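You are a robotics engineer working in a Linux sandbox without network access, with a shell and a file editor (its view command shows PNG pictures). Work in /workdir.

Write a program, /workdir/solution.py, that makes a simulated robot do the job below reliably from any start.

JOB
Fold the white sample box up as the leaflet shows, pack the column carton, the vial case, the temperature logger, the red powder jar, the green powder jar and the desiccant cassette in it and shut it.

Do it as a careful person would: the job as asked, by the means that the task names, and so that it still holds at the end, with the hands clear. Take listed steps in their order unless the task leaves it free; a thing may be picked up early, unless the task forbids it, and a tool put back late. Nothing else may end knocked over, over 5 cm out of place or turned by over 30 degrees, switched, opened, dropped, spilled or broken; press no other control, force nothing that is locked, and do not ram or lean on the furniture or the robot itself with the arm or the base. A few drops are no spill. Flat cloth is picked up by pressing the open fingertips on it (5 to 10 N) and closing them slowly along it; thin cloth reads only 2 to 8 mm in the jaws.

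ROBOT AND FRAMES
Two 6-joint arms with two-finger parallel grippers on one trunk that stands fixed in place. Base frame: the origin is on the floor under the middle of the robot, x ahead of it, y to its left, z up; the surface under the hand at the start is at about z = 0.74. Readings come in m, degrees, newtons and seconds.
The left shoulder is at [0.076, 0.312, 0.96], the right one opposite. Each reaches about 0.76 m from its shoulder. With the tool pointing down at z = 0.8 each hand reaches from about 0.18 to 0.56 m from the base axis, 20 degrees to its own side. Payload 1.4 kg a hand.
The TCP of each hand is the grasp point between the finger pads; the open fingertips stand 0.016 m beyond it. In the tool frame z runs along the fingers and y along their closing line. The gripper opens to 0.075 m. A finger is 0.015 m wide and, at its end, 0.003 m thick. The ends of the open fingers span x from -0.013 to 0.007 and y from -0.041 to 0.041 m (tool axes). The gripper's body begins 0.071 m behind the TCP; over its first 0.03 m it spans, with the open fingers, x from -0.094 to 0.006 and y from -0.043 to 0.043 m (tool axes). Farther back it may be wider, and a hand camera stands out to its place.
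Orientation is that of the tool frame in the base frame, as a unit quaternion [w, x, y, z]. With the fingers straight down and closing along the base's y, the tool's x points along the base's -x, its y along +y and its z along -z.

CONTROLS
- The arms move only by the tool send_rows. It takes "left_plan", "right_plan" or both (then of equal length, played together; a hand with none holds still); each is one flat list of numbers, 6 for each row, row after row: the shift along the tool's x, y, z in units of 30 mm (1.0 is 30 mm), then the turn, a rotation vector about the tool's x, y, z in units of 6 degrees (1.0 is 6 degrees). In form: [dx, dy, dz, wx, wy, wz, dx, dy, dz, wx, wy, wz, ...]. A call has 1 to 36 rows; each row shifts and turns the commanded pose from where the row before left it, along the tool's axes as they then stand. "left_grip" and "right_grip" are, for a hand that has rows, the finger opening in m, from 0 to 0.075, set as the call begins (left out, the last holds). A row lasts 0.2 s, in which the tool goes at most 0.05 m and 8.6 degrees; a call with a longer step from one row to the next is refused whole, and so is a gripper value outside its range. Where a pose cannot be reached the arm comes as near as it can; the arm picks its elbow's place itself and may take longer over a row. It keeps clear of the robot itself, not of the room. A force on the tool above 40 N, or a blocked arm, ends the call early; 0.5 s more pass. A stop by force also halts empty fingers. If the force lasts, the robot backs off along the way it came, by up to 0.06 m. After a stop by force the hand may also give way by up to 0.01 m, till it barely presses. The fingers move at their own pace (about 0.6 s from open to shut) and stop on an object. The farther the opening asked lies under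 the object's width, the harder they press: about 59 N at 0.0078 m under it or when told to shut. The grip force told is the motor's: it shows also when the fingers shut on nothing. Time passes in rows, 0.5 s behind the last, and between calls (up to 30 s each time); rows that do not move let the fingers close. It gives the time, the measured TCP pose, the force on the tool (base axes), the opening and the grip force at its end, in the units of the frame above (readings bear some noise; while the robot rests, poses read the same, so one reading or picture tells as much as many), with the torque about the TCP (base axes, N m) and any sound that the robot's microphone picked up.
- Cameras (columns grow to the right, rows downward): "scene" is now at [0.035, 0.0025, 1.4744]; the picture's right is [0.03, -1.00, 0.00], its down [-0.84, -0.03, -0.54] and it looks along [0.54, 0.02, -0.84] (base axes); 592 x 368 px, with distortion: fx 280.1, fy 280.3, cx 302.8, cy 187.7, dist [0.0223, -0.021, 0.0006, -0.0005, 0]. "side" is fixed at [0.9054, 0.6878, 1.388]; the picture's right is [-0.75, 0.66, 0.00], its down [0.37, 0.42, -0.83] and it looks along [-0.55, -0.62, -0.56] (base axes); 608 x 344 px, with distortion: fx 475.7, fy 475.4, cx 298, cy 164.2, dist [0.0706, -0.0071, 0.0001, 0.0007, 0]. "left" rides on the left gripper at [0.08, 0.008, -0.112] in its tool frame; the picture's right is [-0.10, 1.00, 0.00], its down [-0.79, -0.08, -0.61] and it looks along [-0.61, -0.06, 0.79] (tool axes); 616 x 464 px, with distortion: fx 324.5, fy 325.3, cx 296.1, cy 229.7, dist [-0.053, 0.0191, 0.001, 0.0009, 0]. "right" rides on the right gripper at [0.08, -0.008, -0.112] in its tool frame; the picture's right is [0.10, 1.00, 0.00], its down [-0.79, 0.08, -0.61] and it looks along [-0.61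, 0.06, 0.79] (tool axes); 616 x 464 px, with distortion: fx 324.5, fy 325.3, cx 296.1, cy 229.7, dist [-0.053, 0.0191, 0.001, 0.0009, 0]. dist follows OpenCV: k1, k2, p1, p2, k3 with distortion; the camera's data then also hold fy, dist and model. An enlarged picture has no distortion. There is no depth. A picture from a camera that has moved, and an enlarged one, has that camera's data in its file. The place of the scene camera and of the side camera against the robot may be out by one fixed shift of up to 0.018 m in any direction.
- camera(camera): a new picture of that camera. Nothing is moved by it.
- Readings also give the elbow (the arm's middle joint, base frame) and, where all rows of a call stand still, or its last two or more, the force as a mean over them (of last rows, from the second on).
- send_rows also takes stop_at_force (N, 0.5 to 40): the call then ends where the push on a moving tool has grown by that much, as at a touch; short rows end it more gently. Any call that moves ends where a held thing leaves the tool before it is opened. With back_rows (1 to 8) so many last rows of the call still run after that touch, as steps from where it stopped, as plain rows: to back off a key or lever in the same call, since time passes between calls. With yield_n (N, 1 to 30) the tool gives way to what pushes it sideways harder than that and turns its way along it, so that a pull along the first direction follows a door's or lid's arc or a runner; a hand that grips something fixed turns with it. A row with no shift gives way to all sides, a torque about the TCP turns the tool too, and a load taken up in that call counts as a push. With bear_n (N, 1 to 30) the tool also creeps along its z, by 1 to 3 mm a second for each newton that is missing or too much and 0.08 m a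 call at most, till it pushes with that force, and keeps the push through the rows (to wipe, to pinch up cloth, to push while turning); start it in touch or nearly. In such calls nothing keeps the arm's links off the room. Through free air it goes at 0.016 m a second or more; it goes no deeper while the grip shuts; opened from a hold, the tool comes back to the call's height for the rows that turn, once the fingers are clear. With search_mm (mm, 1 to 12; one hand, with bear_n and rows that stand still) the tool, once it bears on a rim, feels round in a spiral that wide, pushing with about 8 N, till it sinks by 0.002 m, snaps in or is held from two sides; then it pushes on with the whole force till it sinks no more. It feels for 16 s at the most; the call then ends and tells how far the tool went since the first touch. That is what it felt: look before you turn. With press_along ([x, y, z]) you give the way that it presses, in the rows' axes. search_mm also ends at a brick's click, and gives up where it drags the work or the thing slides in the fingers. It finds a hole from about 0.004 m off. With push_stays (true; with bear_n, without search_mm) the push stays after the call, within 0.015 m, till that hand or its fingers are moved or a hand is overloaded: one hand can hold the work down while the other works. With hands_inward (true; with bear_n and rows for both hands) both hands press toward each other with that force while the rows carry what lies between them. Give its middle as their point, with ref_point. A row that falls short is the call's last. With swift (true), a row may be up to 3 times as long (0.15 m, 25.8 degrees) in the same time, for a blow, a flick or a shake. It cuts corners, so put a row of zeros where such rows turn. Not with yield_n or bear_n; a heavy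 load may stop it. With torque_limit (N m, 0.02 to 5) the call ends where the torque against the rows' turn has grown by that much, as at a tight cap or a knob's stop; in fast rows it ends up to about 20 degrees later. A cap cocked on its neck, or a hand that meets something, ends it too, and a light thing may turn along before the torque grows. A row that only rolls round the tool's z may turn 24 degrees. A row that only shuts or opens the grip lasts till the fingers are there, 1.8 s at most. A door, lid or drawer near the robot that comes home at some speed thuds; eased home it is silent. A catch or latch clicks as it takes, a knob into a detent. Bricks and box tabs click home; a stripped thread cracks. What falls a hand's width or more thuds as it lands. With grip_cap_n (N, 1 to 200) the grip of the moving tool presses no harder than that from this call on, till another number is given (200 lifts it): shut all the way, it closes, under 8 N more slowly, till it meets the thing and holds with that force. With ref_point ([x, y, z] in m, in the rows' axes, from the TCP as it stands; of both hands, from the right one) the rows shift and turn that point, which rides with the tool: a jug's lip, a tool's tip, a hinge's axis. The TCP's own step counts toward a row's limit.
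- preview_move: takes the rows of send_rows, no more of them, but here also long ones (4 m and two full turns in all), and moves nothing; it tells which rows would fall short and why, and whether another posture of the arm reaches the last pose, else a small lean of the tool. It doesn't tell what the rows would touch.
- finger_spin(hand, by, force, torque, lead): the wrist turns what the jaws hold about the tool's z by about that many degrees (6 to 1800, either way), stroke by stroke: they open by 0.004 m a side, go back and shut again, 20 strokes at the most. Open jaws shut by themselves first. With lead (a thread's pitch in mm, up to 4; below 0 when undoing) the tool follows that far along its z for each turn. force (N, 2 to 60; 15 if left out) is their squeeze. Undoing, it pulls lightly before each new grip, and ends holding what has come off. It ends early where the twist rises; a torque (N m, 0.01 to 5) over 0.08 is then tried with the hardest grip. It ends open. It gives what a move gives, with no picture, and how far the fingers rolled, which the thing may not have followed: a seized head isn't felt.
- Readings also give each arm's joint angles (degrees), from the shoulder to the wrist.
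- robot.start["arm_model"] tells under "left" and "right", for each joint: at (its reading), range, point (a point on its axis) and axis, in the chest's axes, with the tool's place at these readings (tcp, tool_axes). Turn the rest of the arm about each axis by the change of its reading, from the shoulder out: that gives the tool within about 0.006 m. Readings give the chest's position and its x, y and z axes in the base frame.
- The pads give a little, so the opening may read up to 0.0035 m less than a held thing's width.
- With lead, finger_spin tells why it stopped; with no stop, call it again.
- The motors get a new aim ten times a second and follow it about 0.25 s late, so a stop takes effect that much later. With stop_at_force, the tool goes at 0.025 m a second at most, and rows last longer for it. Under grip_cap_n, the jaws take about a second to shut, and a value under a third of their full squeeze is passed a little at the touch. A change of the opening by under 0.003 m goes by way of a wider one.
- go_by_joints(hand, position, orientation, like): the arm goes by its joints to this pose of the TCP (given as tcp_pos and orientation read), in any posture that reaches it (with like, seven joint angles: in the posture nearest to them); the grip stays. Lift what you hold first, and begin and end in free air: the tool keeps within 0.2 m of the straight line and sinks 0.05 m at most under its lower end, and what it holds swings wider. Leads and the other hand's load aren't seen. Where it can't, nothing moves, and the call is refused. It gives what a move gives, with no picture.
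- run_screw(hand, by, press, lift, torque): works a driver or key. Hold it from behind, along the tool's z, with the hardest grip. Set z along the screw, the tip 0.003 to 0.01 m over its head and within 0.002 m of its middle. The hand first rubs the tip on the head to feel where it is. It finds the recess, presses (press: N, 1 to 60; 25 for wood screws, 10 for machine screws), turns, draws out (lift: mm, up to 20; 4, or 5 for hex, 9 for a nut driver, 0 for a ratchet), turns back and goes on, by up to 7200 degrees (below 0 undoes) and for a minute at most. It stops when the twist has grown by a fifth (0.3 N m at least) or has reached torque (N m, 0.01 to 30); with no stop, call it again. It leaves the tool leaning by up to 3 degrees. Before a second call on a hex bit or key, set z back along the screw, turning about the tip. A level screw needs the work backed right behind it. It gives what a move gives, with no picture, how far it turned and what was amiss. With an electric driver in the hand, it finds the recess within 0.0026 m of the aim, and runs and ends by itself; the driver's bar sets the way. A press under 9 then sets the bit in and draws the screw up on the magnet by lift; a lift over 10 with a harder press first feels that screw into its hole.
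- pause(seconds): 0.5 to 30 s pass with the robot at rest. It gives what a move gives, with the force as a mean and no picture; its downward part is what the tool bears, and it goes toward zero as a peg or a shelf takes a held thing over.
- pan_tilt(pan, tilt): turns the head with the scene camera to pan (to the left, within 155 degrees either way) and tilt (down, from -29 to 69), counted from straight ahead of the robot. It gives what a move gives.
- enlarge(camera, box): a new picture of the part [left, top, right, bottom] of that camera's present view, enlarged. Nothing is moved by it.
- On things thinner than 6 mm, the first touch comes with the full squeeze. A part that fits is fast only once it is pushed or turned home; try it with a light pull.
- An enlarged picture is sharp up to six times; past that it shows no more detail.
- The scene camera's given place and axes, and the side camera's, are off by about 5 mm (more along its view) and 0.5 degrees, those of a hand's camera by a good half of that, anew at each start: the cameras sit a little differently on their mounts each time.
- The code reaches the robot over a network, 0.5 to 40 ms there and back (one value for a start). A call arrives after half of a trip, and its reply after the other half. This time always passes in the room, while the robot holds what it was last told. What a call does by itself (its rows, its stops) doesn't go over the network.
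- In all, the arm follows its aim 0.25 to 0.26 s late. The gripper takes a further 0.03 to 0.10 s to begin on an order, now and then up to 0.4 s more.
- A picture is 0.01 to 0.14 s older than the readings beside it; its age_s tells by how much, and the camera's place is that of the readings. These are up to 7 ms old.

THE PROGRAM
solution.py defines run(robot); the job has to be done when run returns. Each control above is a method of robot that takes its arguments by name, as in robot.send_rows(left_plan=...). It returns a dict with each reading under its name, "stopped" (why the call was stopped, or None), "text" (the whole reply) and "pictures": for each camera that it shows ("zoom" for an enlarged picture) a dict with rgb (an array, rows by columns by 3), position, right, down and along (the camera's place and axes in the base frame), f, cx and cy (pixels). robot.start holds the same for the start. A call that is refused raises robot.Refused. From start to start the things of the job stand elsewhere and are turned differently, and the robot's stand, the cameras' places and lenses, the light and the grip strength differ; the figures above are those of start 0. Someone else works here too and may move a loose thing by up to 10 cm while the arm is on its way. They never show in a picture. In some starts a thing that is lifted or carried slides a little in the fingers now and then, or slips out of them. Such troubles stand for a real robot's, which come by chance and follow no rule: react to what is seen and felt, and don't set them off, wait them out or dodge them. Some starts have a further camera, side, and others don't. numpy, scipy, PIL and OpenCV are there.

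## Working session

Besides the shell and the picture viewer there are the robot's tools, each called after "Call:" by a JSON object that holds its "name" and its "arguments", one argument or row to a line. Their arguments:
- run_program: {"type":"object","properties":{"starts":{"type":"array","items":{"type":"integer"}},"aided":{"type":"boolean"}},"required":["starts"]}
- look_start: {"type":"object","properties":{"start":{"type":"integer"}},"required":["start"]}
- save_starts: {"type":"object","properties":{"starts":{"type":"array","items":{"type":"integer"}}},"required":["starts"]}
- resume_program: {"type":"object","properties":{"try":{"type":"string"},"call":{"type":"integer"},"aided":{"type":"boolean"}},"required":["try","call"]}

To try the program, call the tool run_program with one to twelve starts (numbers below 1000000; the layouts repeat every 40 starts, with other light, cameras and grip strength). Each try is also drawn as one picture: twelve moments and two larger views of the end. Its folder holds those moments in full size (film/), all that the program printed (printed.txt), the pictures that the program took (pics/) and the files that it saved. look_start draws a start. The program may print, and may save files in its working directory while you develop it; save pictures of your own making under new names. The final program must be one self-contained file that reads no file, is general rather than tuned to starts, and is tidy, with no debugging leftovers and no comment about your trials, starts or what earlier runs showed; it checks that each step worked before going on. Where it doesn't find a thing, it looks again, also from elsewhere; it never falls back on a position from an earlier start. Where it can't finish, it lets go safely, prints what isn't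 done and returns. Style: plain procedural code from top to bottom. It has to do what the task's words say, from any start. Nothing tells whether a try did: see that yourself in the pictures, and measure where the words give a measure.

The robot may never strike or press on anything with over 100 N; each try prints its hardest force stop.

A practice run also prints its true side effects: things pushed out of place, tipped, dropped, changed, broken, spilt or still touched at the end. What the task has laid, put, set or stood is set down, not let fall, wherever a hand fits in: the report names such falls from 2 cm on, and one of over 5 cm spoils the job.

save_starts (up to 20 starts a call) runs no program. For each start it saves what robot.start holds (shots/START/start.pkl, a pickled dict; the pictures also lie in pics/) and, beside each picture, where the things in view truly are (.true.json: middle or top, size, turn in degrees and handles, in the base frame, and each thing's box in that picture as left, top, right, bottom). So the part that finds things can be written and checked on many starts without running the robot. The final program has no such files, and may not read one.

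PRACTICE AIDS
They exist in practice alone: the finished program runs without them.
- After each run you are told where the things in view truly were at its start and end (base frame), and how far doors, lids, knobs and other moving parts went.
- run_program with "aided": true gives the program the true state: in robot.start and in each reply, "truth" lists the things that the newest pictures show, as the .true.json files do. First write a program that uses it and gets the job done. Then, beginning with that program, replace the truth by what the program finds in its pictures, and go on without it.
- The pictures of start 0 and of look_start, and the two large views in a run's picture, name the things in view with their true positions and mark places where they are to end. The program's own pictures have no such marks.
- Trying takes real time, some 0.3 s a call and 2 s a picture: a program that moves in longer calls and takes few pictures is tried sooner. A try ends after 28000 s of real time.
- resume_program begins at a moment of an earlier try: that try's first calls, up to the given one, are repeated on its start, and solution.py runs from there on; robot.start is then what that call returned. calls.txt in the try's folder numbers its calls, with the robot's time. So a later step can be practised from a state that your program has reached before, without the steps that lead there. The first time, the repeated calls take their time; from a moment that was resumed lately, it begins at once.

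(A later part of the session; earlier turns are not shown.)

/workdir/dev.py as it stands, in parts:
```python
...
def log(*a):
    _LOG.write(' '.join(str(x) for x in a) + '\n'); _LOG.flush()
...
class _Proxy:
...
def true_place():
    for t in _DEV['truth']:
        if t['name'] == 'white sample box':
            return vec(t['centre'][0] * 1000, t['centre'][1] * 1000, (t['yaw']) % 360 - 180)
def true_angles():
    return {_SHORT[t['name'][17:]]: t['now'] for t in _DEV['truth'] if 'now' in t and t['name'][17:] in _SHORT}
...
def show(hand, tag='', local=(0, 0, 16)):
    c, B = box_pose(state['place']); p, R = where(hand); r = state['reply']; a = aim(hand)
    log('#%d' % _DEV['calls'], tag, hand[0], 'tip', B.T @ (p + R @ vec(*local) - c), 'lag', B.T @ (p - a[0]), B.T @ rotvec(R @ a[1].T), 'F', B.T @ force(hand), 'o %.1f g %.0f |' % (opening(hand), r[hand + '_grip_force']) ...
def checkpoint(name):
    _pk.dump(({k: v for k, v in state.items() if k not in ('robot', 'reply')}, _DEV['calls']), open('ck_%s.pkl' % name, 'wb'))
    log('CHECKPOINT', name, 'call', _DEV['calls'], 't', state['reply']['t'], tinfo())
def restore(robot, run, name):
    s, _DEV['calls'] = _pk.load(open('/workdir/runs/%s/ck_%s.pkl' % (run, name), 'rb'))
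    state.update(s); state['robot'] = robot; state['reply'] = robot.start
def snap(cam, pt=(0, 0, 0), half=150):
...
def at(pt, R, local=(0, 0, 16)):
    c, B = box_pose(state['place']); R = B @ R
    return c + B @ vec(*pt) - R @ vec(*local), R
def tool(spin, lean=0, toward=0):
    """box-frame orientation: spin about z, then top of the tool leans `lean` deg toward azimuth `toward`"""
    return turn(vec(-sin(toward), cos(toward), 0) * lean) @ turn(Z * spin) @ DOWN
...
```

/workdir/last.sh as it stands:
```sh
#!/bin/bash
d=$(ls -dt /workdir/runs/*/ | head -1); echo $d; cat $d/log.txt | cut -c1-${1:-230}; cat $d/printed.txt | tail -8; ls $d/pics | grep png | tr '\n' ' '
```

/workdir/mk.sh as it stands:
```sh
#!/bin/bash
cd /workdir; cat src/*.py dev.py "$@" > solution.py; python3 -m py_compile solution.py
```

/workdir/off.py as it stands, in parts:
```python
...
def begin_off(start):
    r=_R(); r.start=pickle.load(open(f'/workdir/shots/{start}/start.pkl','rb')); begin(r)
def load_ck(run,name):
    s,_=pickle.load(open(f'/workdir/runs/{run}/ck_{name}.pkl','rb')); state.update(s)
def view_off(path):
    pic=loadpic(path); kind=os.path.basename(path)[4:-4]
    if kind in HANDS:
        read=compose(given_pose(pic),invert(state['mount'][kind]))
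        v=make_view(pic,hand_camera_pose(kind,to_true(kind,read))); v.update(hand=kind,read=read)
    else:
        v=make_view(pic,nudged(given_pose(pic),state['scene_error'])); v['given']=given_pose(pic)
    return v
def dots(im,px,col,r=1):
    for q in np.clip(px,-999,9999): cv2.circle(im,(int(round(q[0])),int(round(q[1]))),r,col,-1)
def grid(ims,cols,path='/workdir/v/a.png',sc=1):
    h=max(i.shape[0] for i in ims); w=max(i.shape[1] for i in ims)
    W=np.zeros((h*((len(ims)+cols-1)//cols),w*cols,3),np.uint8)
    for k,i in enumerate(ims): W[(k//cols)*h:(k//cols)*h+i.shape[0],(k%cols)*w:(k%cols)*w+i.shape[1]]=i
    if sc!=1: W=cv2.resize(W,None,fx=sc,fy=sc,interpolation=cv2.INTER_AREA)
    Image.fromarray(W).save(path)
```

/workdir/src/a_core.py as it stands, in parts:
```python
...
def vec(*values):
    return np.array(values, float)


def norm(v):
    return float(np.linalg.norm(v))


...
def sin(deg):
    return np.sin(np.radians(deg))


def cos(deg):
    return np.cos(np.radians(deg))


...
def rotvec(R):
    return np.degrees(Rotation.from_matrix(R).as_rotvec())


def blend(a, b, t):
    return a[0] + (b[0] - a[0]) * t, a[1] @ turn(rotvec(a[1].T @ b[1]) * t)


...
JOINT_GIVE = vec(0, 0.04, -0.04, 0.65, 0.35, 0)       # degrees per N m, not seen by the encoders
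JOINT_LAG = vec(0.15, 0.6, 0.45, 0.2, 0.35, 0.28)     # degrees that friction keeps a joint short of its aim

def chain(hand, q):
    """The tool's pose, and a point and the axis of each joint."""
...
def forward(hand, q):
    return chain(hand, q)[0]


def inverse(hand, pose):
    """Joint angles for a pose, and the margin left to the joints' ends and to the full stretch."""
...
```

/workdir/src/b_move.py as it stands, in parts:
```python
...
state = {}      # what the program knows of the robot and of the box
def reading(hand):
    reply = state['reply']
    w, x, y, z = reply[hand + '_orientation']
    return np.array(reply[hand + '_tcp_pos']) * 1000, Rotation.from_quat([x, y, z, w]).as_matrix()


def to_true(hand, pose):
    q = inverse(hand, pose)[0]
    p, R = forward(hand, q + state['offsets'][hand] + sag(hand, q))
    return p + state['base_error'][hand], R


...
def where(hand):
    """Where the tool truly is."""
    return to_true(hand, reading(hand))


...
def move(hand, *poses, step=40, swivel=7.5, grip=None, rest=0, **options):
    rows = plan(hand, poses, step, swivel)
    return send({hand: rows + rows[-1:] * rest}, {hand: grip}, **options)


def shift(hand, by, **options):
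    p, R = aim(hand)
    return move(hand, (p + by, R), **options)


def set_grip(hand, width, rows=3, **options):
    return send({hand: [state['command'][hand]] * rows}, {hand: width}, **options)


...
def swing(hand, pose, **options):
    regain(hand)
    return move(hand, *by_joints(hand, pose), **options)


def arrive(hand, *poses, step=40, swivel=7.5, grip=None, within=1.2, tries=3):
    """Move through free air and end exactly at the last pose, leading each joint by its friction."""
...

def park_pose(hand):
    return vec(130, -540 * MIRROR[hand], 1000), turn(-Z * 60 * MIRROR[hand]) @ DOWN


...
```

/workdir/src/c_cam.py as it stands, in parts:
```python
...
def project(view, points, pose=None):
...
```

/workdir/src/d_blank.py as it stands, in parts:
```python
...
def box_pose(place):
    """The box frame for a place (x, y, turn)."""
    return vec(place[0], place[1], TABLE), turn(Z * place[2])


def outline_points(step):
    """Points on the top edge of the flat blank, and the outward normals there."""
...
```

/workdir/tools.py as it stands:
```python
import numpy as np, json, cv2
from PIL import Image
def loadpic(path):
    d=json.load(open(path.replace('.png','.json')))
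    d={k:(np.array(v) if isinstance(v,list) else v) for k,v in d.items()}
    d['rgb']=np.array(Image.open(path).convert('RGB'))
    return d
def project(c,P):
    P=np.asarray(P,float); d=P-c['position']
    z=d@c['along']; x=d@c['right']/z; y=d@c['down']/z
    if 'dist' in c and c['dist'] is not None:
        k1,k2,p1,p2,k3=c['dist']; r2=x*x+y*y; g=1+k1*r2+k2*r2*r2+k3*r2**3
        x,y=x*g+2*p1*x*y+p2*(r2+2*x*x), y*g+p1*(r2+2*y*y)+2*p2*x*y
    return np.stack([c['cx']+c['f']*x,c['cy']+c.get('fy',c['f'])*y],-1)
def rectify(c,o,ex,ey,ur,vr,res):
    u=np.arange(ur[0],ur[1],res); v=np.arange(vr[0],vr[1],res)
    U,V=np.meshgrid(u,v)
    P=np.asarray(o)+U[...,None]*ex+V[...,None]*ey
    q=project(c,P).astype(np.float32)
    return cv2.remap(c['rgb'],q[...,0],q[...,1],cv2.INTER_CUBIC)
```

```bash
cd /workdir; cat > e7.py <<'E'
def rec(hand, D):
    r = state['reply']; q = inverse(hand, reading(hand))[0]; qc = inverse(hand, state['command'][hand])[0]
    (p, R), pts, ax = chain(hand, q)
    F, T = np.array(r[hand + '_ft_force']), np.array(r[hand + '_ft_torque'])
    tau = np.array([ax[j] @ (np.cross((p - pts[j]) / 1000, F) + T) for j in range(6)])
    D.append((qc - q, tau)); log(np.round(qc - q, 2).tolist(), np.round(tau, 2).tolist(), F)
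def run(robot):
    robot = _Proxy(robot); restore(robot, '008_start17', 'cal')
    D = []
    R = tool(20)
    P = vec(100, -400, 0)
    swing('right', at(P + (0, 0, 60), R), grip=0)
    arrive('right', at(P + (0, 0, 5), R))
    move('right', at(P + (0, 0, -12), R), step=4, rest=3); rec('right', D)
    for d, s in [((12, 0, 0), 0), ((-12, 0, 0), 0), ((0, 12, 0), 0), ((0, -12, 0), 0), ((0, 0, -8), 6), ((20, 0, -8), -6), ((0, 25, -8), 0), ((-20, -20, -8), 0)]:
        move('right', at(P + (0, 0, -12) + d, tool(20 + s)), step=6); set_grip('right', 0, 3); rec('right', D); show('right')
    move('right', at(P + (0, 0, 60), R))
    A = np.array([d for d, t in D]); T = np.array([t for d, t in D])
    for j in range(6):
        k = np.polyfit(np.radians(A[:, j]), T[:, j], 1); log(j, np.round(k, 2), np.round(np.std(np.polyval(k, np.radians(A[:, j])) - T[:, j]), 3))
E
./mk.sh e7.py
```

```text
(no output)
```

Call:
{"name": "resume_program", "arguments": {
  "try": "008_start17",
  "call": 34,
  "aided": true
}}

```text
start 17: the program ran to its end; ended at 97 s after 21 calls; force stops 1, the hardest at 40 N; side effects: none; picture: runs/010_start17/film.png
truly, at the start (base frame, m): white sample box middle [0.433, -0.177, 0.741], turned 175.0 degrees; column carton middle [0.537, 0.143, 0.754], turned -93.0 degrees; white sample box inside top [0.433, -0.178, 0.743], turned 175.0 degrees; vial case middle [0.471, 0.191, 0.754], turned -102.0 degrees; temperature logger middle [0.462, 0.098, 0.752], turned -16.0 degrees; red powder jar middle [0.4, 0.206, 0.754], turned -96.0 degrees; green powder jar middle [0.39, 0.107, 0.754], turned -96.0 degrees; desiccant cassette middle [0.338, 0.162, 0.753], turned -101.0 degrees; steel sample tray middle [0.437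, 0.152, 0.746], turned -96.0 degrees; white sample box right front ear middle [0.317, -0.054, 0.741], turned to -0.0 degrees (shut 90.0, open 0.0); white sample box right side middle [0.307, -0.166, 0.741], turned to 0.0 degrees (shut 90.0, open 0.0); white sample box inner wall middle [0.446, -0.012, 0.741], turned to -0.0 degrees (shut 90.0, open 0.0); white sample box wall top middle [0.444, -0.039, 0.741], turned to -0.0 degrees (shut 90.0, open 0.0); white sample box front wall middle [0.442, -0.066, 0.741], turned to -0.0 degrees (shut 90.0, open 0.0); white sample box right back ear middle [0.299, -0.276, 0.741], turned to 0.0 degrees (shut 90.0, open 0.0); white sample box back wall middle [0.424, -0.287, 0.741], turned to -0.0 degrees (shut 90.0, open 0.0)
truly, at the end (base frame, m): white sample box middle [0.433, -0.177, 0.741], turned 175.0 degrees; column carton middle [0.537, 0.143, 0.754], turned -93.0 degrees; white sample box inside top [0.433, -0.178, 0.743], turned 175.0 degrees; vial case middle [0.471, 0.191, 0.754], turned -102.0 degrees; temperature logger middle [0.462, 0.098, 0.752], turned -16.0 degrees; red powder jar middle [0.4, 0.206, 0.754], turned -96.0 degrees; green powder jar middle [0.39, 0.107, 0.754], turned -96.0 degrees; desiccant cassette middle [0.338, 0.162, 0.753], turned -101.0 degrees; white sample box lid flap middle [0.407, -0.493, 0.741], turned to 0.0 degrees (shut 90.0, open 0.0); white sample box left lid wing middle [0.53, -0.405, 0.741], turned to 0.0 degrees (shut 90.0, open 0.0); white sample box lid middle [0.415, -0.392, 0.741], turned to 0.0 degrees (shut 90.0, open 0.0); white sample box right lid wing middle [0.3, -0.386, 0.741], turned to 0.0 degrees (shut 90.0, open 0.0); white sample box left back ear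 middle [0.549, -0.297, 0.741], turned to 0.0 degrees (shut 90.0, open 0.0); white sample box back wall middle [0.424, -0.287, 0.741], turned to -0.0 degrees (shut 90.0, open 0.0); white sample box right back ear middle [0.299, -0.276, 0.741], turned to 0.0 degrees (shut 90.0, open 0.0); white sample box left side middle [0.558, -0.187, 0.741], turned to 0.0 degrees (shut 90.0, open 0.0)
truly, parts that move: white sample box right front ear turns from 90 (shut) to 0 (open) degrees: -0 at the start, -0 to -0 on the way, -0 at the end; white sample box right side turns from 90 (shut) to 0 (open) degrees: 0 at the start, 0 to 0 on the way, 0 at the end; white sample box inner wall turns from 90 (shut) to 0 (open) degrees: -0 at the start, -0 to -0 on the way, -0 at the end; white sample box wall top turns from 90 (shut) to 0 (open) degrees: -0 at the start, -0 to -0 on the way, -0 at the end; white sample box front wall turns from 90 (shut) to 0 (open) degrees: -0 at the start, -0 to -0 on the way, -0 at the end; white sample box right back ear turns from 90 (shut) to 0 (open) degrees: 0 at the start, 0 to 0 on the way, 0 at the end; white sample box back wall turns from 90 (shut) to 0 (open) degrees: -0 at the start, -0 to -0 on the way, -0 at the end; white sample box right lid wing turns from 90 (shut) to 0 (open) degrees: 0 at the start, 0 to 0 on the way, 0 at the end
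```

```bash
cd /workdir; ./last.sh
```

```text
/workdir/runs/010_start17/
  #37 TEXT ['stops so far: 1, the hardest at 40 N', 'stopped in row 2 (right hand): the force on the tool passed its limit at 40 N (the readings are from after the stop); the commanded pose is now the measured one']
  #37 STOP stopped in row 2 (right hand): the force on the tool passed its limit at 40 N (the readings are from after the stop); the commanded pose is now the measured one
  #38 TEXT ['stops so far: 2, the hardest at 40 N', 'stopped in row 7 (right hand): the arm was blocked (hand on something outside); the commanded pose is now the measured one']
  #38 STOP stopped in row 7 (right hand): the arm was blocked (hand on something outside); the commanded pose is now the measured one
[0.0, 0.0, 0.0, 0.0, 0.0, 0.0] [0.3, -0.95, -0.92, -0.69, -0.07, -0.09] [ 2.8 -1.2  0.7]
  #39 TEXT ['stops so far: 2, the hardest at 40 N']
  #40 TEXT ['stops so far: 3, the hardest at 40 N', 'stopped in row 3 (right hand): the arm was blocked (hand on something outside); the commanded pose is now the measured one']
  #40 STOP stopped in row 3 (right hand): the arm was blocked (hand on something outside); the commanded pose is now the measured one
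[0.0, 0.0, 0.0, 0.0, 0.0, 0.0] [0.39, -0.88, -0.93, -0.73, -0.07, -0.11] [ 3.1 -1.2  0.5]
#40  r tip [  72.9 -388.8   -3.6] lag [0. 0. 0.] [0. 0. 0.] F [ 3.2 -1.   0.5] o 0.0 g 0 |  box [ 433. -177.   -5.]
  #41 TEXT ['stops so far: 3, the hardest at 40 N']
  #42 TEXT ['stops so far: 3, the hardest at 40 N']
[-0.45, 1.77, 0.93, 2.5, -0.05, -0.73] [0.45, -3.25, -2.34, -1.06, 0.01, -0.09] [ 4.2 -1.7  4.7]
#42  r tip [ 109.7 -405.9    6. ] lag [20.5 -5.3 17.9] [-2.3 -4.6 -0.3] F [ 4.3 -1.4  4.7] o 0.0 g 0 |  box [ 433. -177.   -5.]
  #43 TEXT ['stops so far: 3, the hardest at 40 N']
  #44 TEXT ['stops so far: 3, the hardest at 40 N']
[0.34, 4.6, -3.04, 5.72, -1.33, 0.52] [-0.82, -0.93, 1.34, 2.83, 0.4, 0.35] [-11.    5.5   6.1]
#44  r tip [ 122.7 -406.7   14.5] lag [ 21.1 -17.6  26.4] [-4.2 -5.9  0.1] F [-11.4   4.6   6.1] o 0.0 g 0 |  box [ 433. -177.   -5.]
  #45 TEXT ['stops so far: 4, the hardest at 40 N', 'stopped in row 4 (right hand): the arm was blocked (hand on something outside); the commanded pose is now the measured one']
  #45 STOP stopped in row 4 (right hand): the arm was blocked (hand on something outside); the commanded pose is now the measured one
  #46 TEXT ['stops so far: 4, the hardest at 40 N']
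[0.03, -0.72, 0.78, -0.12, 0.09, -0.09] [0.46, -0.2, -0.72, -0.94, -0.1, -0.11] [ 3.8 -1.5 -1.2]
#46  r tip [ 108.9 -404.3   -4.2] lag [ 0.3 -0.2 -3.1] [ 0.1  0.  -0.1] F [ 3.9 -1.2 -1.2] o 0.0 g 0 |  box [ 433. -177.   -5.]
  #47 TEXT ['stops so far: 4, the hardest at 40 N']
  #48 TEXT ['stops so far: 4, the hardest at 40 N']
[-0.29, 6.97, -8.42, 5.76, -0.33, -0.15] [-0.33, -0.57, 2.66, 4.51, 0.29, 0.7] [-15.9  10.    8.4]
#48  r tip [ 113.  -404.3    4.2] lag [12.  -3.8 24.2] [-2.1 -3.7  0.1] F [-16.6   8.7   8.4] o 0.0 g 0 |  box [ 433. -177.   -5.]
  #49 TEXT ['stops so far: 5, the hardest at 40 N', 'stopped in row 4 (right hand): the arm was blocked (hand on something outside); the commanded pose is now the measured one']
  #49 STOP stopped in row 4 (right hand): the arm was blocked (hand on something outside); the commanded pose is now the measured one
  #50 TEXT ['stops so far: 5, the hardest at 40 N']
[0.03, -1.24, 1.46, -1.06, 0.38, -0.14] [0.25, -0.18, -0.69, -0.92, -0.09, -0.12] [ 3.5 -1.8 -1.2]
#50  r tip [ 107.3 -402.4   -6.3] lag [-1.7  1.8 -4.7] [ 0.7  0.6 -0.1] F [ 3.6 -1.5 -1.2] o 0.0 g 0 |  box [ 433. -177.   -5.]
  #51 TEXT ['stops so far: 5, the hardest at 40 N']
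  #52 TEXT ['stops so far: 5, the hardest at 40 N']
[1.03, 3.5, -1.23, 2.99, -1.35, -0.09] [-0.94, -1.56, -0.67, 0.14, 0.4, -0.04] [-1.5 -1.1  3.3]
#52  r tip [ 112.9 -395.3    4.4] lag [ 11.8 -19.3  24.4] [-3.3 -4.2 -1.2] F [-1.4 -1.2  3.3] o 0.0 g 0 |  box [ 433. -177.   -5.]
  #53 TEXT ['stops so far: 5, the hardest at 40 N']
  #54 TEXT ['stops so far: 5, the hardest at 40 N']
[-1.17, 2.69, 1.0, 1.08, 3.7, -1.03] [1.67, -1.93, -0.59, 0.57, -0.56, 0.25] [-0.1  4.   4.7]
#54  r tip [ 108.4 -409.3    5. ] lag [26.8 10.4 24.9] [ 1.1 -5.9  0.3] F [-0.4  4.   4.7] o 0.1 g 0 |  box [ 433. -177.   -5.]
  #55 TEXT ['stops so far: 5, the hardest at 40 N']
0 [-65.2   0.1] 0.376
1 [-3.7 -1. ] 0.898
2 [-23.9  -0.7] 0.602
3 [38.3 -0.8] 0.931
4 [-11.    0.1] 0.111
5 [1.9 0.1] 0.273ls: cannot access '/workdir/runs/010_start17//pics': No such file or directory
```

View /workdir/runs/010_start17/film.png

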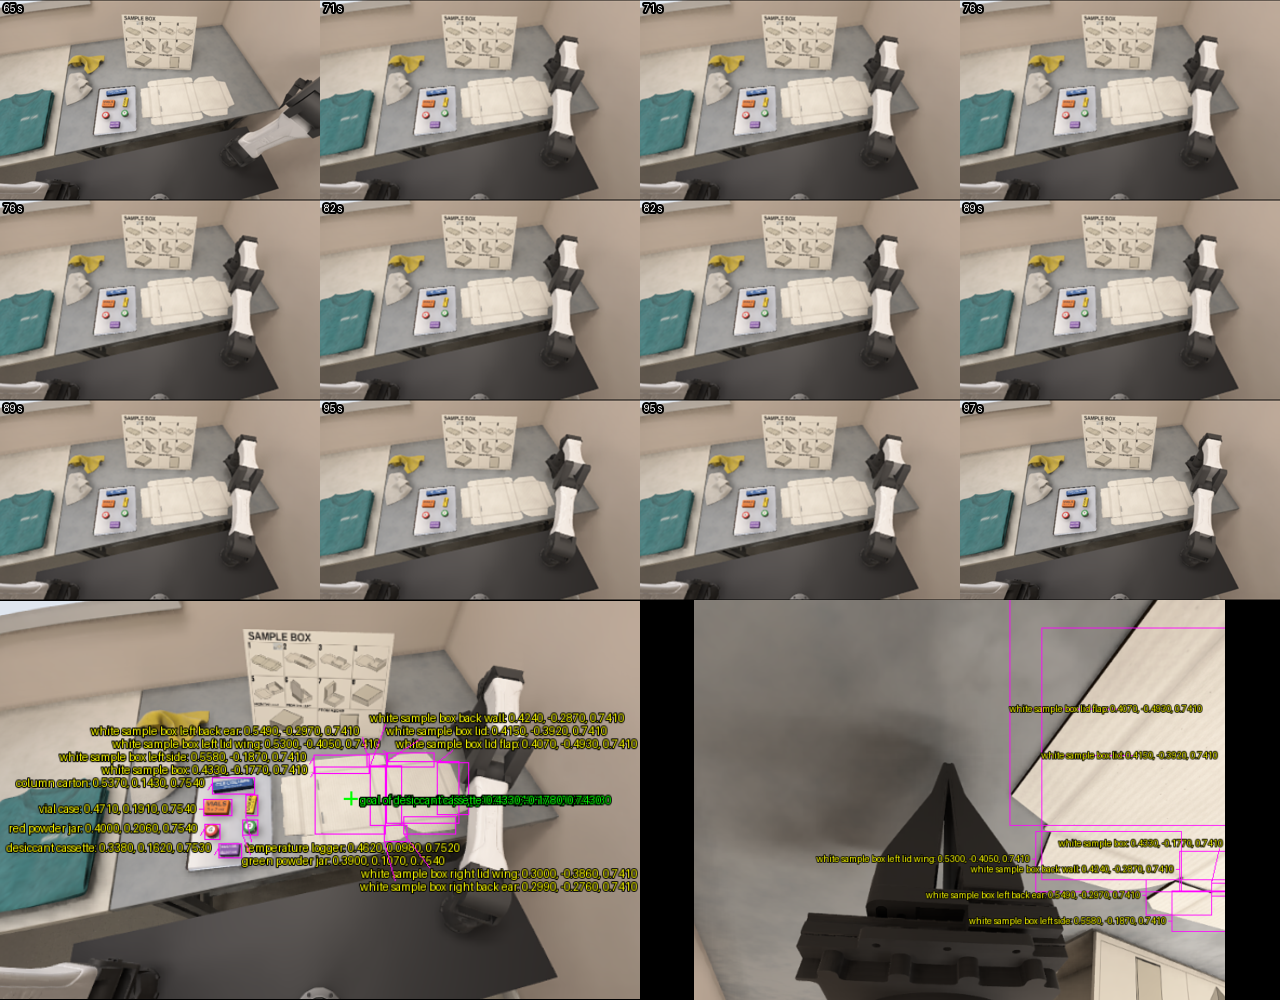

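```bash
cd /workdir; sed -i 's/vec(100, -400, 0)/vec(-50, -390, 0)/' e7.py; sed -i "s/extra = \[l for l in r\['text'\].split('\\\\n') if not l.startswith(('t:',/extra = [l for l in r['text'].split('\\\\n') if not l.startswith(('stop', 't:',/" dev.py; ./mk.sh e7.py
```

```text
(no output)
```

Call:
{"name": "resume_program", "arguments": {
  "try": "008_start17",
  "call": 34,
  "aided": true
}}

```text
start 17: the program ran to its end; ended at 96 s after 22 calls; force stops 0; side effects: none; picture: runs/011_start17/film.png
truly, at the start (base frame, m): white sample box middle [0.433, -0.177, 0.741], turned 175.0 degrees; column carton middle [0.537, 0.143, 0.754], turned -93.0 degrees; white sample box inside top [0.433, -0.178, 0.743], turned 175.0 degrees; vial case middle [0.471, 0.191, 0.754], turned -102.0 degrees; temperature logger middle [0.462, 0.098, 0.752], turned -16.0 degrees; red powder jar middle [0.4, 0.206, 0.754], turned -96.0 degrees; green powder jar middle [0.39, 0.107, 0.754], turned -96.0 degrees; desiccant cassette middle [0.338, 0.162, 0.753], turned -101.0 degrees; steel sample tray middle [0.437, 0.152, 0.746], turned -96.0 degrees; white sample box right front ear middle [0.317, -0.054, 0.741], turned to -0.0 degrees (shut 90.0, open 0.0); white sample box right side middle [0.307, -0.166, 0.741], turned to 0.0 degrees (shut 90.0, open 0.0); white sample box inner wall middle [0.446, -0.012, 0.741], turned to -0.0 degrees (shut 90.0, open 0.0); white sample box wall top middle [0.444, -0.039, 0.741], turned to -0.0 degrees (shut 90.0, open 0.0); white sample box front wall middle [0.442, -0.066, 0.741], turned to -0.0 degrees (shut 90.0, open 0.0); white sample box right back ear middle [0.299, -0.276, 0.741], turned to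 0.0 degrees (shut 90.0, open 0.0); white sample box back wall middle [0.424, -0.287, 0.741], turned to -0.0 degrees (shut 90.0, open 0.0)
truly, at the end (base frame, m): white sample box middle [0.433, -0.177, 0.741], turned 175.0 degrees; column carton middle [0.537, 0.143, 0.754], turned -93.0 degrees; white sample box inside top [0.433, -0.178, 0.743], turned 175.0 degrees; vial case middle [0.471, 0.191, 0.754], turned -102.0 degrees; temperature logger middle [0.462, 0.098, 0.752], turned -16.0 degrees; red powder jar middle [0.4, 0.206, 0.754], turned -96.0 degrees; green powder jar middle [0.39, 0.107, 0.754], turned -96.0 degrees; desiccant cassette middle [0.338, 0.162, 0.753], turned -101.0 degrees; white sample box lid flap middle [0.407, -0.493, 0.741], turned to 0.0 degrees (shut 90.0, open 0.0); white sample box lid middle [0.415, -0.392, 0.741], turned to 0.0 degrees (shut 90.0, open 0.0); white sample box right lid wing middle [0.3, -0.386, 0.741], turned to 0.0 degrees (shut 90.0, open 0.0); white sample box left lid wing middle [0.53, -0.405, 0.741], turned to 0.0 degrees (shut 90.0, open 0.0); white sample box back wall middle [0.424, -0.287, 0.741], turned to -0.0 degrees (shut 90.0, open 0.0); white sample box right back ear middle [0.299, -0.276, 0.741], turned to 0.0 degrees (shut 90.0, open 0.0); white sample box left back ear middle [0.549, -0.297, 0.741], turned to 0.0 degrees (shut 90.0, open 0.0); white sample box right side middle [0.307, -0.166, 0.741], turned to 0.0 degrees (shut 90.0, open 0.0)
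truly, parts that move: white sample box right front ear turns from 90 (shut) to 0 (open) degrees: -0 at the start, -0 to -0 on the way, -0 at the end; white sample box right side turns from 90 (shut) to 0 (open) degrees: 0 at the start, 0 to 0 on the way, 0 at the end; white sample box inner wall turns from 90 (shut) to 0 (open) degrees: -0 at the start, -0 to -0 on the way, -0 at the end; white sample box wall top turns from 90 (shut) to 0 (open) degrees: -0 at the start, -0 to -0 on the way, -0 at the end; white sample box front wall turns from 90 (shut) to 0 (open) degrees: -0 at the start, -0 to -0 on the way, -0 at the end; white sample box right back ear turns from 90 (shut) to 0 (open) degrees: 0 at the start, 0 to 0 on the way, 0 at the end; white sample box back wall turns from 90 (shut) to 0 (open) degrees: -0 at the start, -0 to -0 on the way, -0 at the end; white sample box right lid wing turns from 90 (shut) to 0 (open) degrees: 0 at the start, 0 to 0 on the way, 0 at the end
```

```bash
cd /workdir; ./last.sh
```

```text
/workdir/runs/011_start17/
[0.21, 1.8, 0.78, -2.65, -0.05, -0.04] [0.42, -2.18, -0.69, 0.47, 0.01, 0.09] [-0.3  1.8  6.7]
[0.46, 1.74, 0.42, -4.23, -0.85, 0.13] [-0.31, -2.22, -0.18, 0.94, 0.31, 0.11] [-2.8  1.6  7.7]
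#41  r tip [ -48.9 -389.9    3.1] lag [-10.2  -0.   15.1] [ 0.4  2.2 -0.3] F [-2.9  1.4  7.7] o 0.0 g 35 |  box [ 433. -177.   -5.]
[-0.78, 1.47, 1.64, -1.62, -0.56, -0.67] [0.79, -3.12, -1.7, 0.02, -0.03, 0.07] [1.6 1.4 8.3]
#43  r tip [ -51.4 -392.9    3. ] lag [10.3 -2.5 15. ] [-1.3 -0.9  0.1] F [1.5 1.5 8.3] o 0.0 g 36 |  box [ 433. -177.   -5.]
[0.76, 1.92, 0.44, -0.94, -1.39, 0.67] [-0.71, -1.78, -0.67, 0.23, 0.41, -0.03] [-1.8 -0.8  5.2]
#45  r tip [ -49.8 -389.5    2.5] lag [  0.1 -11.   14.5] [-1.9 -0.4 -0.1] F [-1.7 -0.9  5.2] o 0.0 g 35 |  box [ 433. -177.   -5.]
[-0.72, 2.13, 0.05, -3.27, 0.44, -0.84] [0.92, -2.03, -0.31, 0.69, -0.24, 0.18] [-0.3  3.6  6.7]
#47  r tip [ -51.1 -393.2    3. ] lag [-1.   8.5 15. ] [ 1.   0.6 -0.1] F [-0.6  3.6  6.7] o 0.0 g 36 |  box [ 433. -177.   -5.]
[-0.04, 2.4, 1.67, -4.5, -0.59, -1.04] [0.2, -4.28, -2.21, 0.1, 0.21, 0.02] [ 0.4  0.4 11.4]
#49  r tip [ -49.8 -391.5    2.3] lag [ 0.4 -1.5 22.3] [-0.3  0.7 -1. ] F [ 0.4  0.4 11.4] o 0.0 g 35 |  box [ 433. -177.   -5.]
[0.38, 2.66, 0.08, -6.12, -2.03, 0.2] [-0.48, -2.85, -0.28, 1.21, 0.44, 0.06] [-3.6  1.6  9.7]
#51  r tip [ -48.3 -389.1    2.5] lag [-17.2   0.9  22.5] [ 0.1  3.9 -0.1] F [-3.7  1.3  9.7] o 0.0 g 35 |  box [ 433. -177.   -5.]
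[0.98, 1.9, 2.31, -2.41, -4.23, 0.12] [-1.31, -3.65, -2.16, -0.17, 0.88, -0.1] [-1.2 -3.2  9.3]
#53  r tip [ -49.1 -388.6    2.4] lag [  1.1 -22.3  22.3] [-4.5  0.7 -0.9] F [-0.9 -3.3  9.3] o 0.0 g 36 |  box [ 433. -177.   -5.]
[-1.62, 3.08, 1.24, -3.4, 3.59, -1.55] [2.33, -4.33, -1.86, 0.47, -0.73, 0.24] [ 3.1  5.3 12.4]
#55  r tip [ -51.6 -395.3    2.4] lag [17.6 14.  22.4] [ 2.4 -2.8  0.1] F [ 2.7  5.5 12.4] o 0.0 g 35 |  box [ 433. -177.   -5.]
0 [-71.1   0.1] 0.241
1 [-59.1  -0.8] 0.771
2 [-57.6  -0.1] 0.278
3 [-11.4  -0.2] 0.303
4 [-12.3   0. ] 0.095
5 [-5.4  0. ] 0.076ls: cannot access '/workdir/runs/011_start17//pics': No such file or directory
```

```bash
cd /workdir; python3 - <<'E'
s=open('src/a_core.py').read()
s=s.replace("JOINT_LAG =","JOINT_STIFFNESS = vec(75, 75, 75, 11, 11, 11)          # N m per radian\nJOINT_LAG =")
open('src/a_core.py','w').write(s)
s=open('src/b_move.py').read()
s=s.replace('''def park_pose''','''def loaded(hand, pose, push):
    """The aim that makes the soft arm, held up at this pose, push with its fingertips as given (N)."""
    q = inverse(hand, pose)[0]
    (p, R), points, axes = chain(hand, q)
    torque = np.sum(axes * np.cross((p + R @ Z * 16 - points) / 1000, push), 1)
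    return forward(hand, q + np.degrees(torque / JOINT_STIFFNESS))


def glide(hand, poses, pushes=None, step=4, swivel=4, grip=None, rest=1, **options):
    """Follow poses closely, pushing on the way as given; each joint is led by its friction."""
    pushes = np.zeros((len(poses), 3)) if pushes is None else np.broadcast_to(pushes, (len(poses), 3))
    last, before, rows = where(hand), None, []
    lead = np.clip(inverse(hand, state['command'][hand])[0] - inverse(hand, reading(hand))[0], -JOINT_LAG, JOINT_LAG)
    q = inverse(hand, last)[0]
    for pose, push in zip(poses, pushes):
        count = max(1, int(np.ceil(max(norm(pose[0] - last[0]) / step, norm(rotvec(last[1].T @ pose[1])) / swivel) - 1e-6)))
        for i in range(1, count + 1):
            here = blend(last, pose, i / count)
            change = inverse(hand, here)[0] - q
            q = q + change
            lead = np.clip(lead + 4 * change, -JOINT_LAG, JOINT_LAG)
            bearing = loaded(hand, here, push if before is None else before + (push - before) * i / count)
            rows.append(forward(hand, inverse(hand, bearing)[0] + lead))
        last, before = pose, push
    return move(hand, *rows, step=15, grip=grip, rest=rest, **options)


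def park_pose''')
open('src/b_move.py','w').write(s)
E
cat >> dev.py <<'E'
def bx(v): return box_pose(state['place'])[1] @ vec(*v)
def tip(hand, local=(0, 0, 16)):
    c, B = box_pose(state['place']); p, R = where(hand); return B.T @ (p + R @ vec(*local) - c)
E
cat > e6.py <<'E'
def run(robot):
    robot = _Proxy(robot); restore(robot, '008_start17', 'cal')
    RL = tool(30, 35, 110)
    swing('left', at((40, 60, 60), RL), grip=0)
    glide('left', [at((40, 60, 8), RL)], step=15); show('left', 'above')
    glide('left', [at((40, 60, 3), RL), at((40, 60, 3), RL)], [(0, 0, 0), (0, 0, -10)]); show('left', 'press')
    w = 75; loc = (-3, w / 2, 16)
    R = tool(90, 8, 180)
    swing('right', at((-157, -50, 70), R, loc), grip=w)
    glide('right', [at((-157, -50, 8), R, loc)], step=15); show('right', 'above', loc)
    glide('right', [at((-157, -50, 0), R, loc)]); show('right', 'down', loc)
    checkpoint('a')
    glide('right', [at((-153, -50, 0), R, loc)], step=2); show('right', 'in', loc)
    glide('right', [at((-150, -50, 0), R, loc)], step=2); show('right', 'in', loc)
    glide('right', [at((-150, -50, 0), R, loc)], bx((2, 0, 0))); show('right', 'in2', loc)
    glide('right', [at((-150, -50, 0), R, loc)], bx((5, 0, 0))); show('right', 'in5', loc)
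    snap('right')
    r = 48.5
    for a in range(0, 91, 6):
        glide('right', [at((-101.5 - r * cos(a), -50, r * sin(a)), R, loc)], bx(vec(cos(a), 0, -sin(a)) * 5 * max(0, 1 - a / 80))); show('right', 'arc %d' % a, loc)
        if a in (30, 60, 90): snap('right')
    snap('scene', (-100, -20, 20), 130)
    shift('right', vec(-30, 0, 0), step=10); show('right', 'back', loc)
    robot.pause(seconds=3); show('right', 'later', loc)
E
./mk.sh e6.py
```

```text
(no output)
```

Call:
{"name": "resume_program", "arguments": {
  "try": "008_start17",
  "call": 34,
  "aided": true
}}

```text
start 17: the program ran to its end; ended at 113 s after 33 calls; force stops 0; side effects: sample box is still touched; picture: runs/012_start17/film.png
truly, at the start (base frame, m): white sample box middle [0.433, -0.177, 0.741], turned 175.0 degrees; column carton middle [0.537, 0.143, 0.754], turned -93.0 degrees; white sample box inside top [0.433, -0.178, 0.743], turned 175.0 degrees; vial case middle [0.471, 0.191, 0.754], turned -102.0 degrees; temperature logger middle [0.462, 0.098, 0.752], turned -16.0 degrees; red powder jar middle [0.4, 0.206, 0.754], turned -96.0 degrees; green powder jar middle [0.39, 0.107, 0.754], turned -96.0 degrees; desiccant cassette middle [0.338, 0.162, 0.753], turned -101.0 degrees; steel sample tray middle [0.437, 0.152, 0.746], turned -96.0 degrees; white sample box right front ear middle [0.317, -0.054, 0.741], turned to -0.0 degrees (shut 90.0, open 0.0); white sample box right side middle [0.307, -0.166, 0.741], turned to 0.0 degrees (shut 90.0, open 0.0); white sample box inner wall middle [0.446, -0.012, 0.741], turned to -0.0 degrees (shut 90.0, open 0.0); white sample box wall top middle [0.444, -0.039, 0.741], turned to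 -0.0 degrees (shut 90.0, open 0.0); white sample box front wall middle [0.442, -0.066, 0.741], turned to -0.0 degrees (shut 90.0, open 0.0); white sample box right back ear middle [0.299, -0.276, 0.741], turned to 0.0 degrees (shut 90.0, open 0.0); white sample box back wall middle [0.424, -0.287, 0.741], turned to -0.0 degrees (shut 90.0, open 0.0)
truly, at the end (base frame, m): white sample box middle [0.435, -0.178, 0.741], turned 176.0 degrees; column carton middle [0.537, 0.143, 0.754], turned -93.0 degrees; white sample box inside top [0.435, -0.18, 0.743], turned 176.0 degrees; vial case middle [0.471, 0.191, 0.754], turned -102.0 degrees; temperature logger middle [0.462, 0.098, 0.752], turned -16.0 degrees; red powder jar middle [0.4, 0.206, 0.754], turned -96.0 degrees; green powder jar middle [0.39, 0.107, 0.754], turned -96.0 degrees; desiccant cassette middle [0.338, 0.162, 0.753], turned -101.0 degrees; white sample box front wall middle [0.442, -0.068, 0.741], turned to 0.0 degrees (shut 90.0, open 0.0); white sample box wall top middle [0.444, -0.04, 0.742], turned to -0.0 degrees (shut 90.0, open 0.0); white sample box right side middle [0.31, -0.17, 0.742], turned to 1.3 degrees (shut 90.0, open 0.0); white sample box right back ear middle [0.303, -0.28, 0.742], turned to -0.0 degrees (shut 90.0, open 0.0); white sample box left front ear middle [0.567, -0.074, 0.742], turned to 0.0 degrees (shut 90.0, open 0.0); white sample box inner wall middle [0.445, -0.014, 0.742], turned to -0.0 degrees (shut 90.0, open 0.0); white sample box left side middle [0.56, -0.186, 0.741], turned to 0.0 degrees (shut 90.0, open 0.0); white sample box back wall middle [0.428, -0.289, 0.741], turned to 0.0 degrees (shut 90.0, open 0.0)
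truly, parts that move: white sample box right front ear turns from 90 (shut) to 0 (open) degrees: -0 at the start, -0 to -0 on the way, 0 at the end; white sample box right side turns from 90 (shut) to 0 (open) degrees: 0 at the start, 0 to 2.2 on the way, 1.3 at the end; white sample box inner wall turns from 90 (shut) to 0 (open) degrees: -0 at the start, -0 to -0 on the way, -0 at the end; white sample box wall top turns from 90 (shut) to 0 (open) degrees: -0 at the start, -0 to -0 on the way, -0 at the end; white sample box front wall turns from 90 (shut) to 0 (open) degrees: -0 at the start, -0 to -0 on the way, 0 at the end; white sample box right back ear turns from 90 (shut) to 0 (open) degrees: 0 at the start, 0 to 0 on the way, -0 at the end; white sample box back wall turns from 90 (shut) to 0 (open) degrees: -0 at the start, -0 to -0 on the way, 0 at the end; white sample box right lid wing turns from 90 (shut) to 0 (open) degrees: 0 at the start, 0 to 0 on the way, 0 at the end
```

```bash
cd /workdir; ./last.sh
```

```text
/workdir/runs/012_start17/
#36 above l tip [39.6 61.   8. ] lag [-0.2  2.4  2.6] [ 0.4 -0.1  0.3] F [-1.5  0.1 -0.3] o 0.0 g 36 |  box [ 433. -177.   -5.]
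#37 press l tip [42.6 61.6  1.5] lag [ 37.8 -31.   66.5] [-9.  -7.4 -0.4] F [-0.7  0.9 10.5] o 0.0 g 35 |  box [ 433. -177.   -5.]
#39 above r tip [-159.7  -50.2    6.9] lag [0.7 2.4 1.9] [ 0.8 -0.2 -0.8] F [0.1 0.4 0.6] o 75.0 g 0 |  box [ 433. -177.   -5.]
#40 down r tip [-158.5  -51.5    0.4] lag [0.2 1.7 2.9] [ 0.6 -0.1 -0.1] F [-1.1  0.6  4.7] o 75.0 g 0 |  box [ 433. -177.   -5.]
CHECKPOINT a call 40 t 82.9  box [ 433. -177.   -5.]
#41 in r tip [-157.5  -52.3    0.4] lag [-6.1 -1.2  1.1] [-0.2  0.6 -0.2] F [-0.9  0.7  2.5] o 75.0 g 0 |  box [ 433. -177.   -5.]
#42 in r tip [-154.2  -51.2    0.5] lag [-5.7 -2.7  1.5] [-0.3  0.9 -0.3] F [-3.  -0.8  4.7] o 75.0 g 0 |  box [ 433. -177.   -5.]
#43 in2 r tip [-147.8  -50.7    0.7] lag [-14.6  -6.5  -2.4] [-0.9  3.3 -0.4] F [-2.6 -1.3  3.1] o 75.0 g 0 |  box [ 433. -177.   -5.]
#44 in5 r tip [-146.2  -51.3    1.6] lag [-30.6 -14.5 -11. ] [-2.7  7.3 -0.3] F [-2.9 -0.4  1. ] o 75.0 g 0 |  box [ 433. -177.   -5.]
#46 arc 0 r tip [-145.7  -52.1    1.1] lag [-28.1 -14.   -7.7] [-2.5  6.5 -0.4] F [-3.4  0.1  4.5] o 75.0 g 0 |  box [ 434. -177.   -4.]
#47 arc 6 r tip [-144.9  -52.4    4. ] lag [-30.  -17.1 -14.6] [-3.3  7.  -0.4] F [-3.9 -0.6 -1.2] o 75.0 g 0 | nS=2 box [ 434. -178.   -4.]
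#48 arc 12 r tip [-126.7  -41.1   12.7] lag [-4.3 -1.5 -4. ] [-0.3  1.7  0.2] F [-0.5  0.7 -0.6] o 75.0 g 0 | nS=1 box [ 435. -178.   -4.]
#49 arc 18 r tip [-123.5  -40.8   18. ] lag [ 1.3  0.1 -1.5] [-0.1 -0.   0.3] F [ 0.2  1.  -0.4] o 75.0 g 0 | nS=1 box [ 435. -178.   -4.]
#50 arc 24 r tip [-124.1  -41.9   21.8] lag [ 0.2 -1.5 -2.7] [-0.2  0.2  0.1] F [ 0.4 -0.3 -0.4] o 75.0 g 0 | nS=1 box [ 435. -178.   -4.]
#51 arc 30 r tip [-125.4  -42.    25.1] lag [-0.6 -1.2 -3.6] [-0.1  0.3  0.2] F [-0.2  0.5  0.2] o 75.0 g 0 | nS=1 box [ 435. -178.   -4.]
#53 arc 36 r tip [-124.9  -42.7   29.2] lag [-0.8 -0.8 -3.6] [-0.3  0.2  0.2] F [-0.2 -0.4  0.1] o 75.0 g 0 | nS=1 box [ 435. -178.   -4.]
#54 arc 42 r tip [-125.   -45.5   33.3] lag [-0.9 -1.8 -3. ] [-0.4  0.4 -0. ] F [-0.6 -0.4 -0.4] o 75.0 g 0 | nS=1 box [ 435. -178.   -4.]
#55 arc 48 r tip [-123.8  -45.6   36. ] lag [ 0.1 -2.1 -3.4] [-0.2  0.2 -0.1] F [ 0.1  0.3 -0.5] o 75.0 g 0 | nS=1 box [ 435. -178.   -4.]
#56 arc 54 r tip [-124.4  -49.3   38.2] lag [-2.9 -1.9 -4.7] [-0.1  0.7  0.2] F [ 0.4  0.6 -0.1] o 75.0 g 0 | nS=1 box [ 435. -178.   -4.]
#57 arc 60 r tip [-121.6  -48.5   41.5] lag [-0.9 -1.3 -1.6] [ 0.1 -0.2 -0.1] F [-0.9  1.6  0.5] o 75.0 g 0 | nS=1 box [ 435. -178.   -4.]
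#59 arc 66 r tip [-118.8  -49.2   43.2] lag [ 0.9 -0.3  1. ] [ 0.  -0.1 -0.1] F [0.7 1.  0. ] o 75.0 g 0 | nS=1 box [ 435. -178.   -4.]
#60 arc 72 r tip [-115.8  -50.6   45.9] lag [-3.7 -1.  -4.2] [0.  0.8 0.1] F [-0.   0.5 -1. ] o 75.0 g 0 | nS=1 box [ 435. -178.   -4.]
#61 arc 78 r tip [-109.6  -49.7   46. ] lag [ 0.4  1.5 -0.1] [ 0.7 -0.4 -0.1] F [-1.1  0.5  1. ] o 75.0 g 0 | nS=1 box [ 435. -178.   -4.]
#62 arc 84 r tip [-104.5  -49.8   47. ] lag [ 0.5  1.5 -0. ] [ 0.6 -0.3 -0.1] F [-0.7  0.5 -0.3] o 75.0 g 0 | nS=1 box [ 435. -178.   -4.]
#63 arc 90 r tip [-99.5 -49.6  47.7] lag [0.4 1.7 0.5] [ 0.5 -0.4 -0.1] F [-1.1  0.   0.2] o 75.0 g 0 | nS=1 box [ 435. -178.   -4.]
#66 back r tip [-129.3  -55.8   43.5] lag [ 0.9 -1.8 -4.4] [ 0.   0.7 -0. ] F [ 1.8  0.7 -0.4] o 75.0 g 0 | nS=1 box [ 435. -178.   -4.]
#67 later r tip [-129.3  -55.8   43.5] lag [ 0.9 -1.8 -4.4] [ 0.   0.7 -0. ] F [ 1.8  0.7 -0.4] o 75.0 g 0 | nS=1 box [ 435. -178.   -4.]
058_right.png 067_right.png 074_right.png 081_right.png 082_zoom.png 
```

```bash
cd /workdir; cat > a10.py <<'E'
from off import *
begin_off(17); load_ck('008_start17','cal')
v=view_off('runs/012_start17/pics/058_right.png')
p,R=to_true('right',v['read'])
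im=cv2.resize(v['rgb'],None,fx=2,fy=2,interpolation=cv2.INTER_CUBIC)
c,B=box_pose(state['place'])
dots(im,project(v,c+outline_points(6)[0]@B.T)*2+.5,(255,0,0),1)
dots(im,project(v,p+np.array([(x,s*37.5,16) for s in(-1,1) for x in (-8,-3,2)])@R.T)*2+.5,(0,255,0),2)
grid([im],1)
E
python3 a10.py
```

```text
(no output)
```

View /workdir/v/a.png

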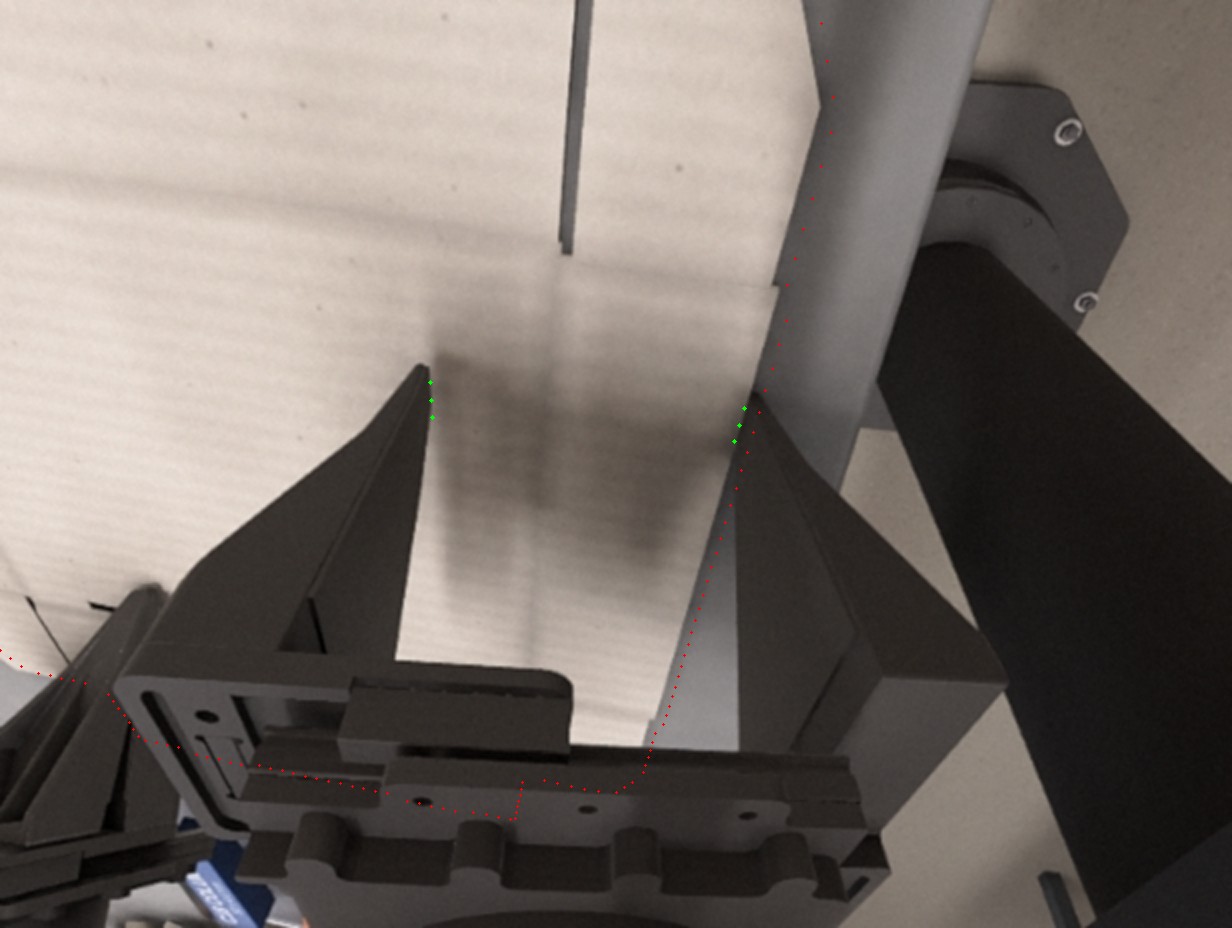

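```bash
cd /workdir; cat > e6.py <<'E'
def run(robot):
    robot = _Proxy(robot); restore(robot, '012_start17', 'a')
    w = 75; loc = (-3, w / 2 + 1, 16)
    for lean, push, down, stepdeg in [(8, 8, 3, 10), (8, 8, 3, 3), (18, 8, 3, 10), (18, 12, 5, 10), (25, 8, 3, 10)]:
        R = tool(90, lean, 180)
        tp = true_place(); state['place'] = tp + (0, 0.7, 0.3)
        log('--', lean, push, down, stepdeg)
        glide('right', [at((-158, -50, 25), R, loc), at((-156, -50, 8), R, loc)], step=15)
        glide('right', [at((-154, -50, 0), R, loc)]); show('right', 'down', loc)
        glide('right', [at((-149, -50, 0), R, loc)], bx((3, 0, 0)), step=2); show('right', 'in', loc)
        glide('right', [at((-149, -50, 0), R, loc)], bx((push, 0, -down))); show('right', 'push', loc)
        r = -101.5 - tip('right', loc)[0]
        A = np.arange(0, 31, stepdeg)
        glide('right', [at((-101.5 - r * cos(a), -50, r * sin(a)), R, loc) for a in A], [bx(vec(cos(a), 0, -sin(a)) * push + vec(0, 0, -down) * (a == 0)) for a in A], step=15); show('right', 'arc', loc)
        if true_angles()['nS'] > 15: break
        glide('right', [at((-150, -50, 30), R, loc)], step=15)
    snap('right'); checkpoint('b')
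E
./mk.sh e6.py
```

```text
(no output)
```

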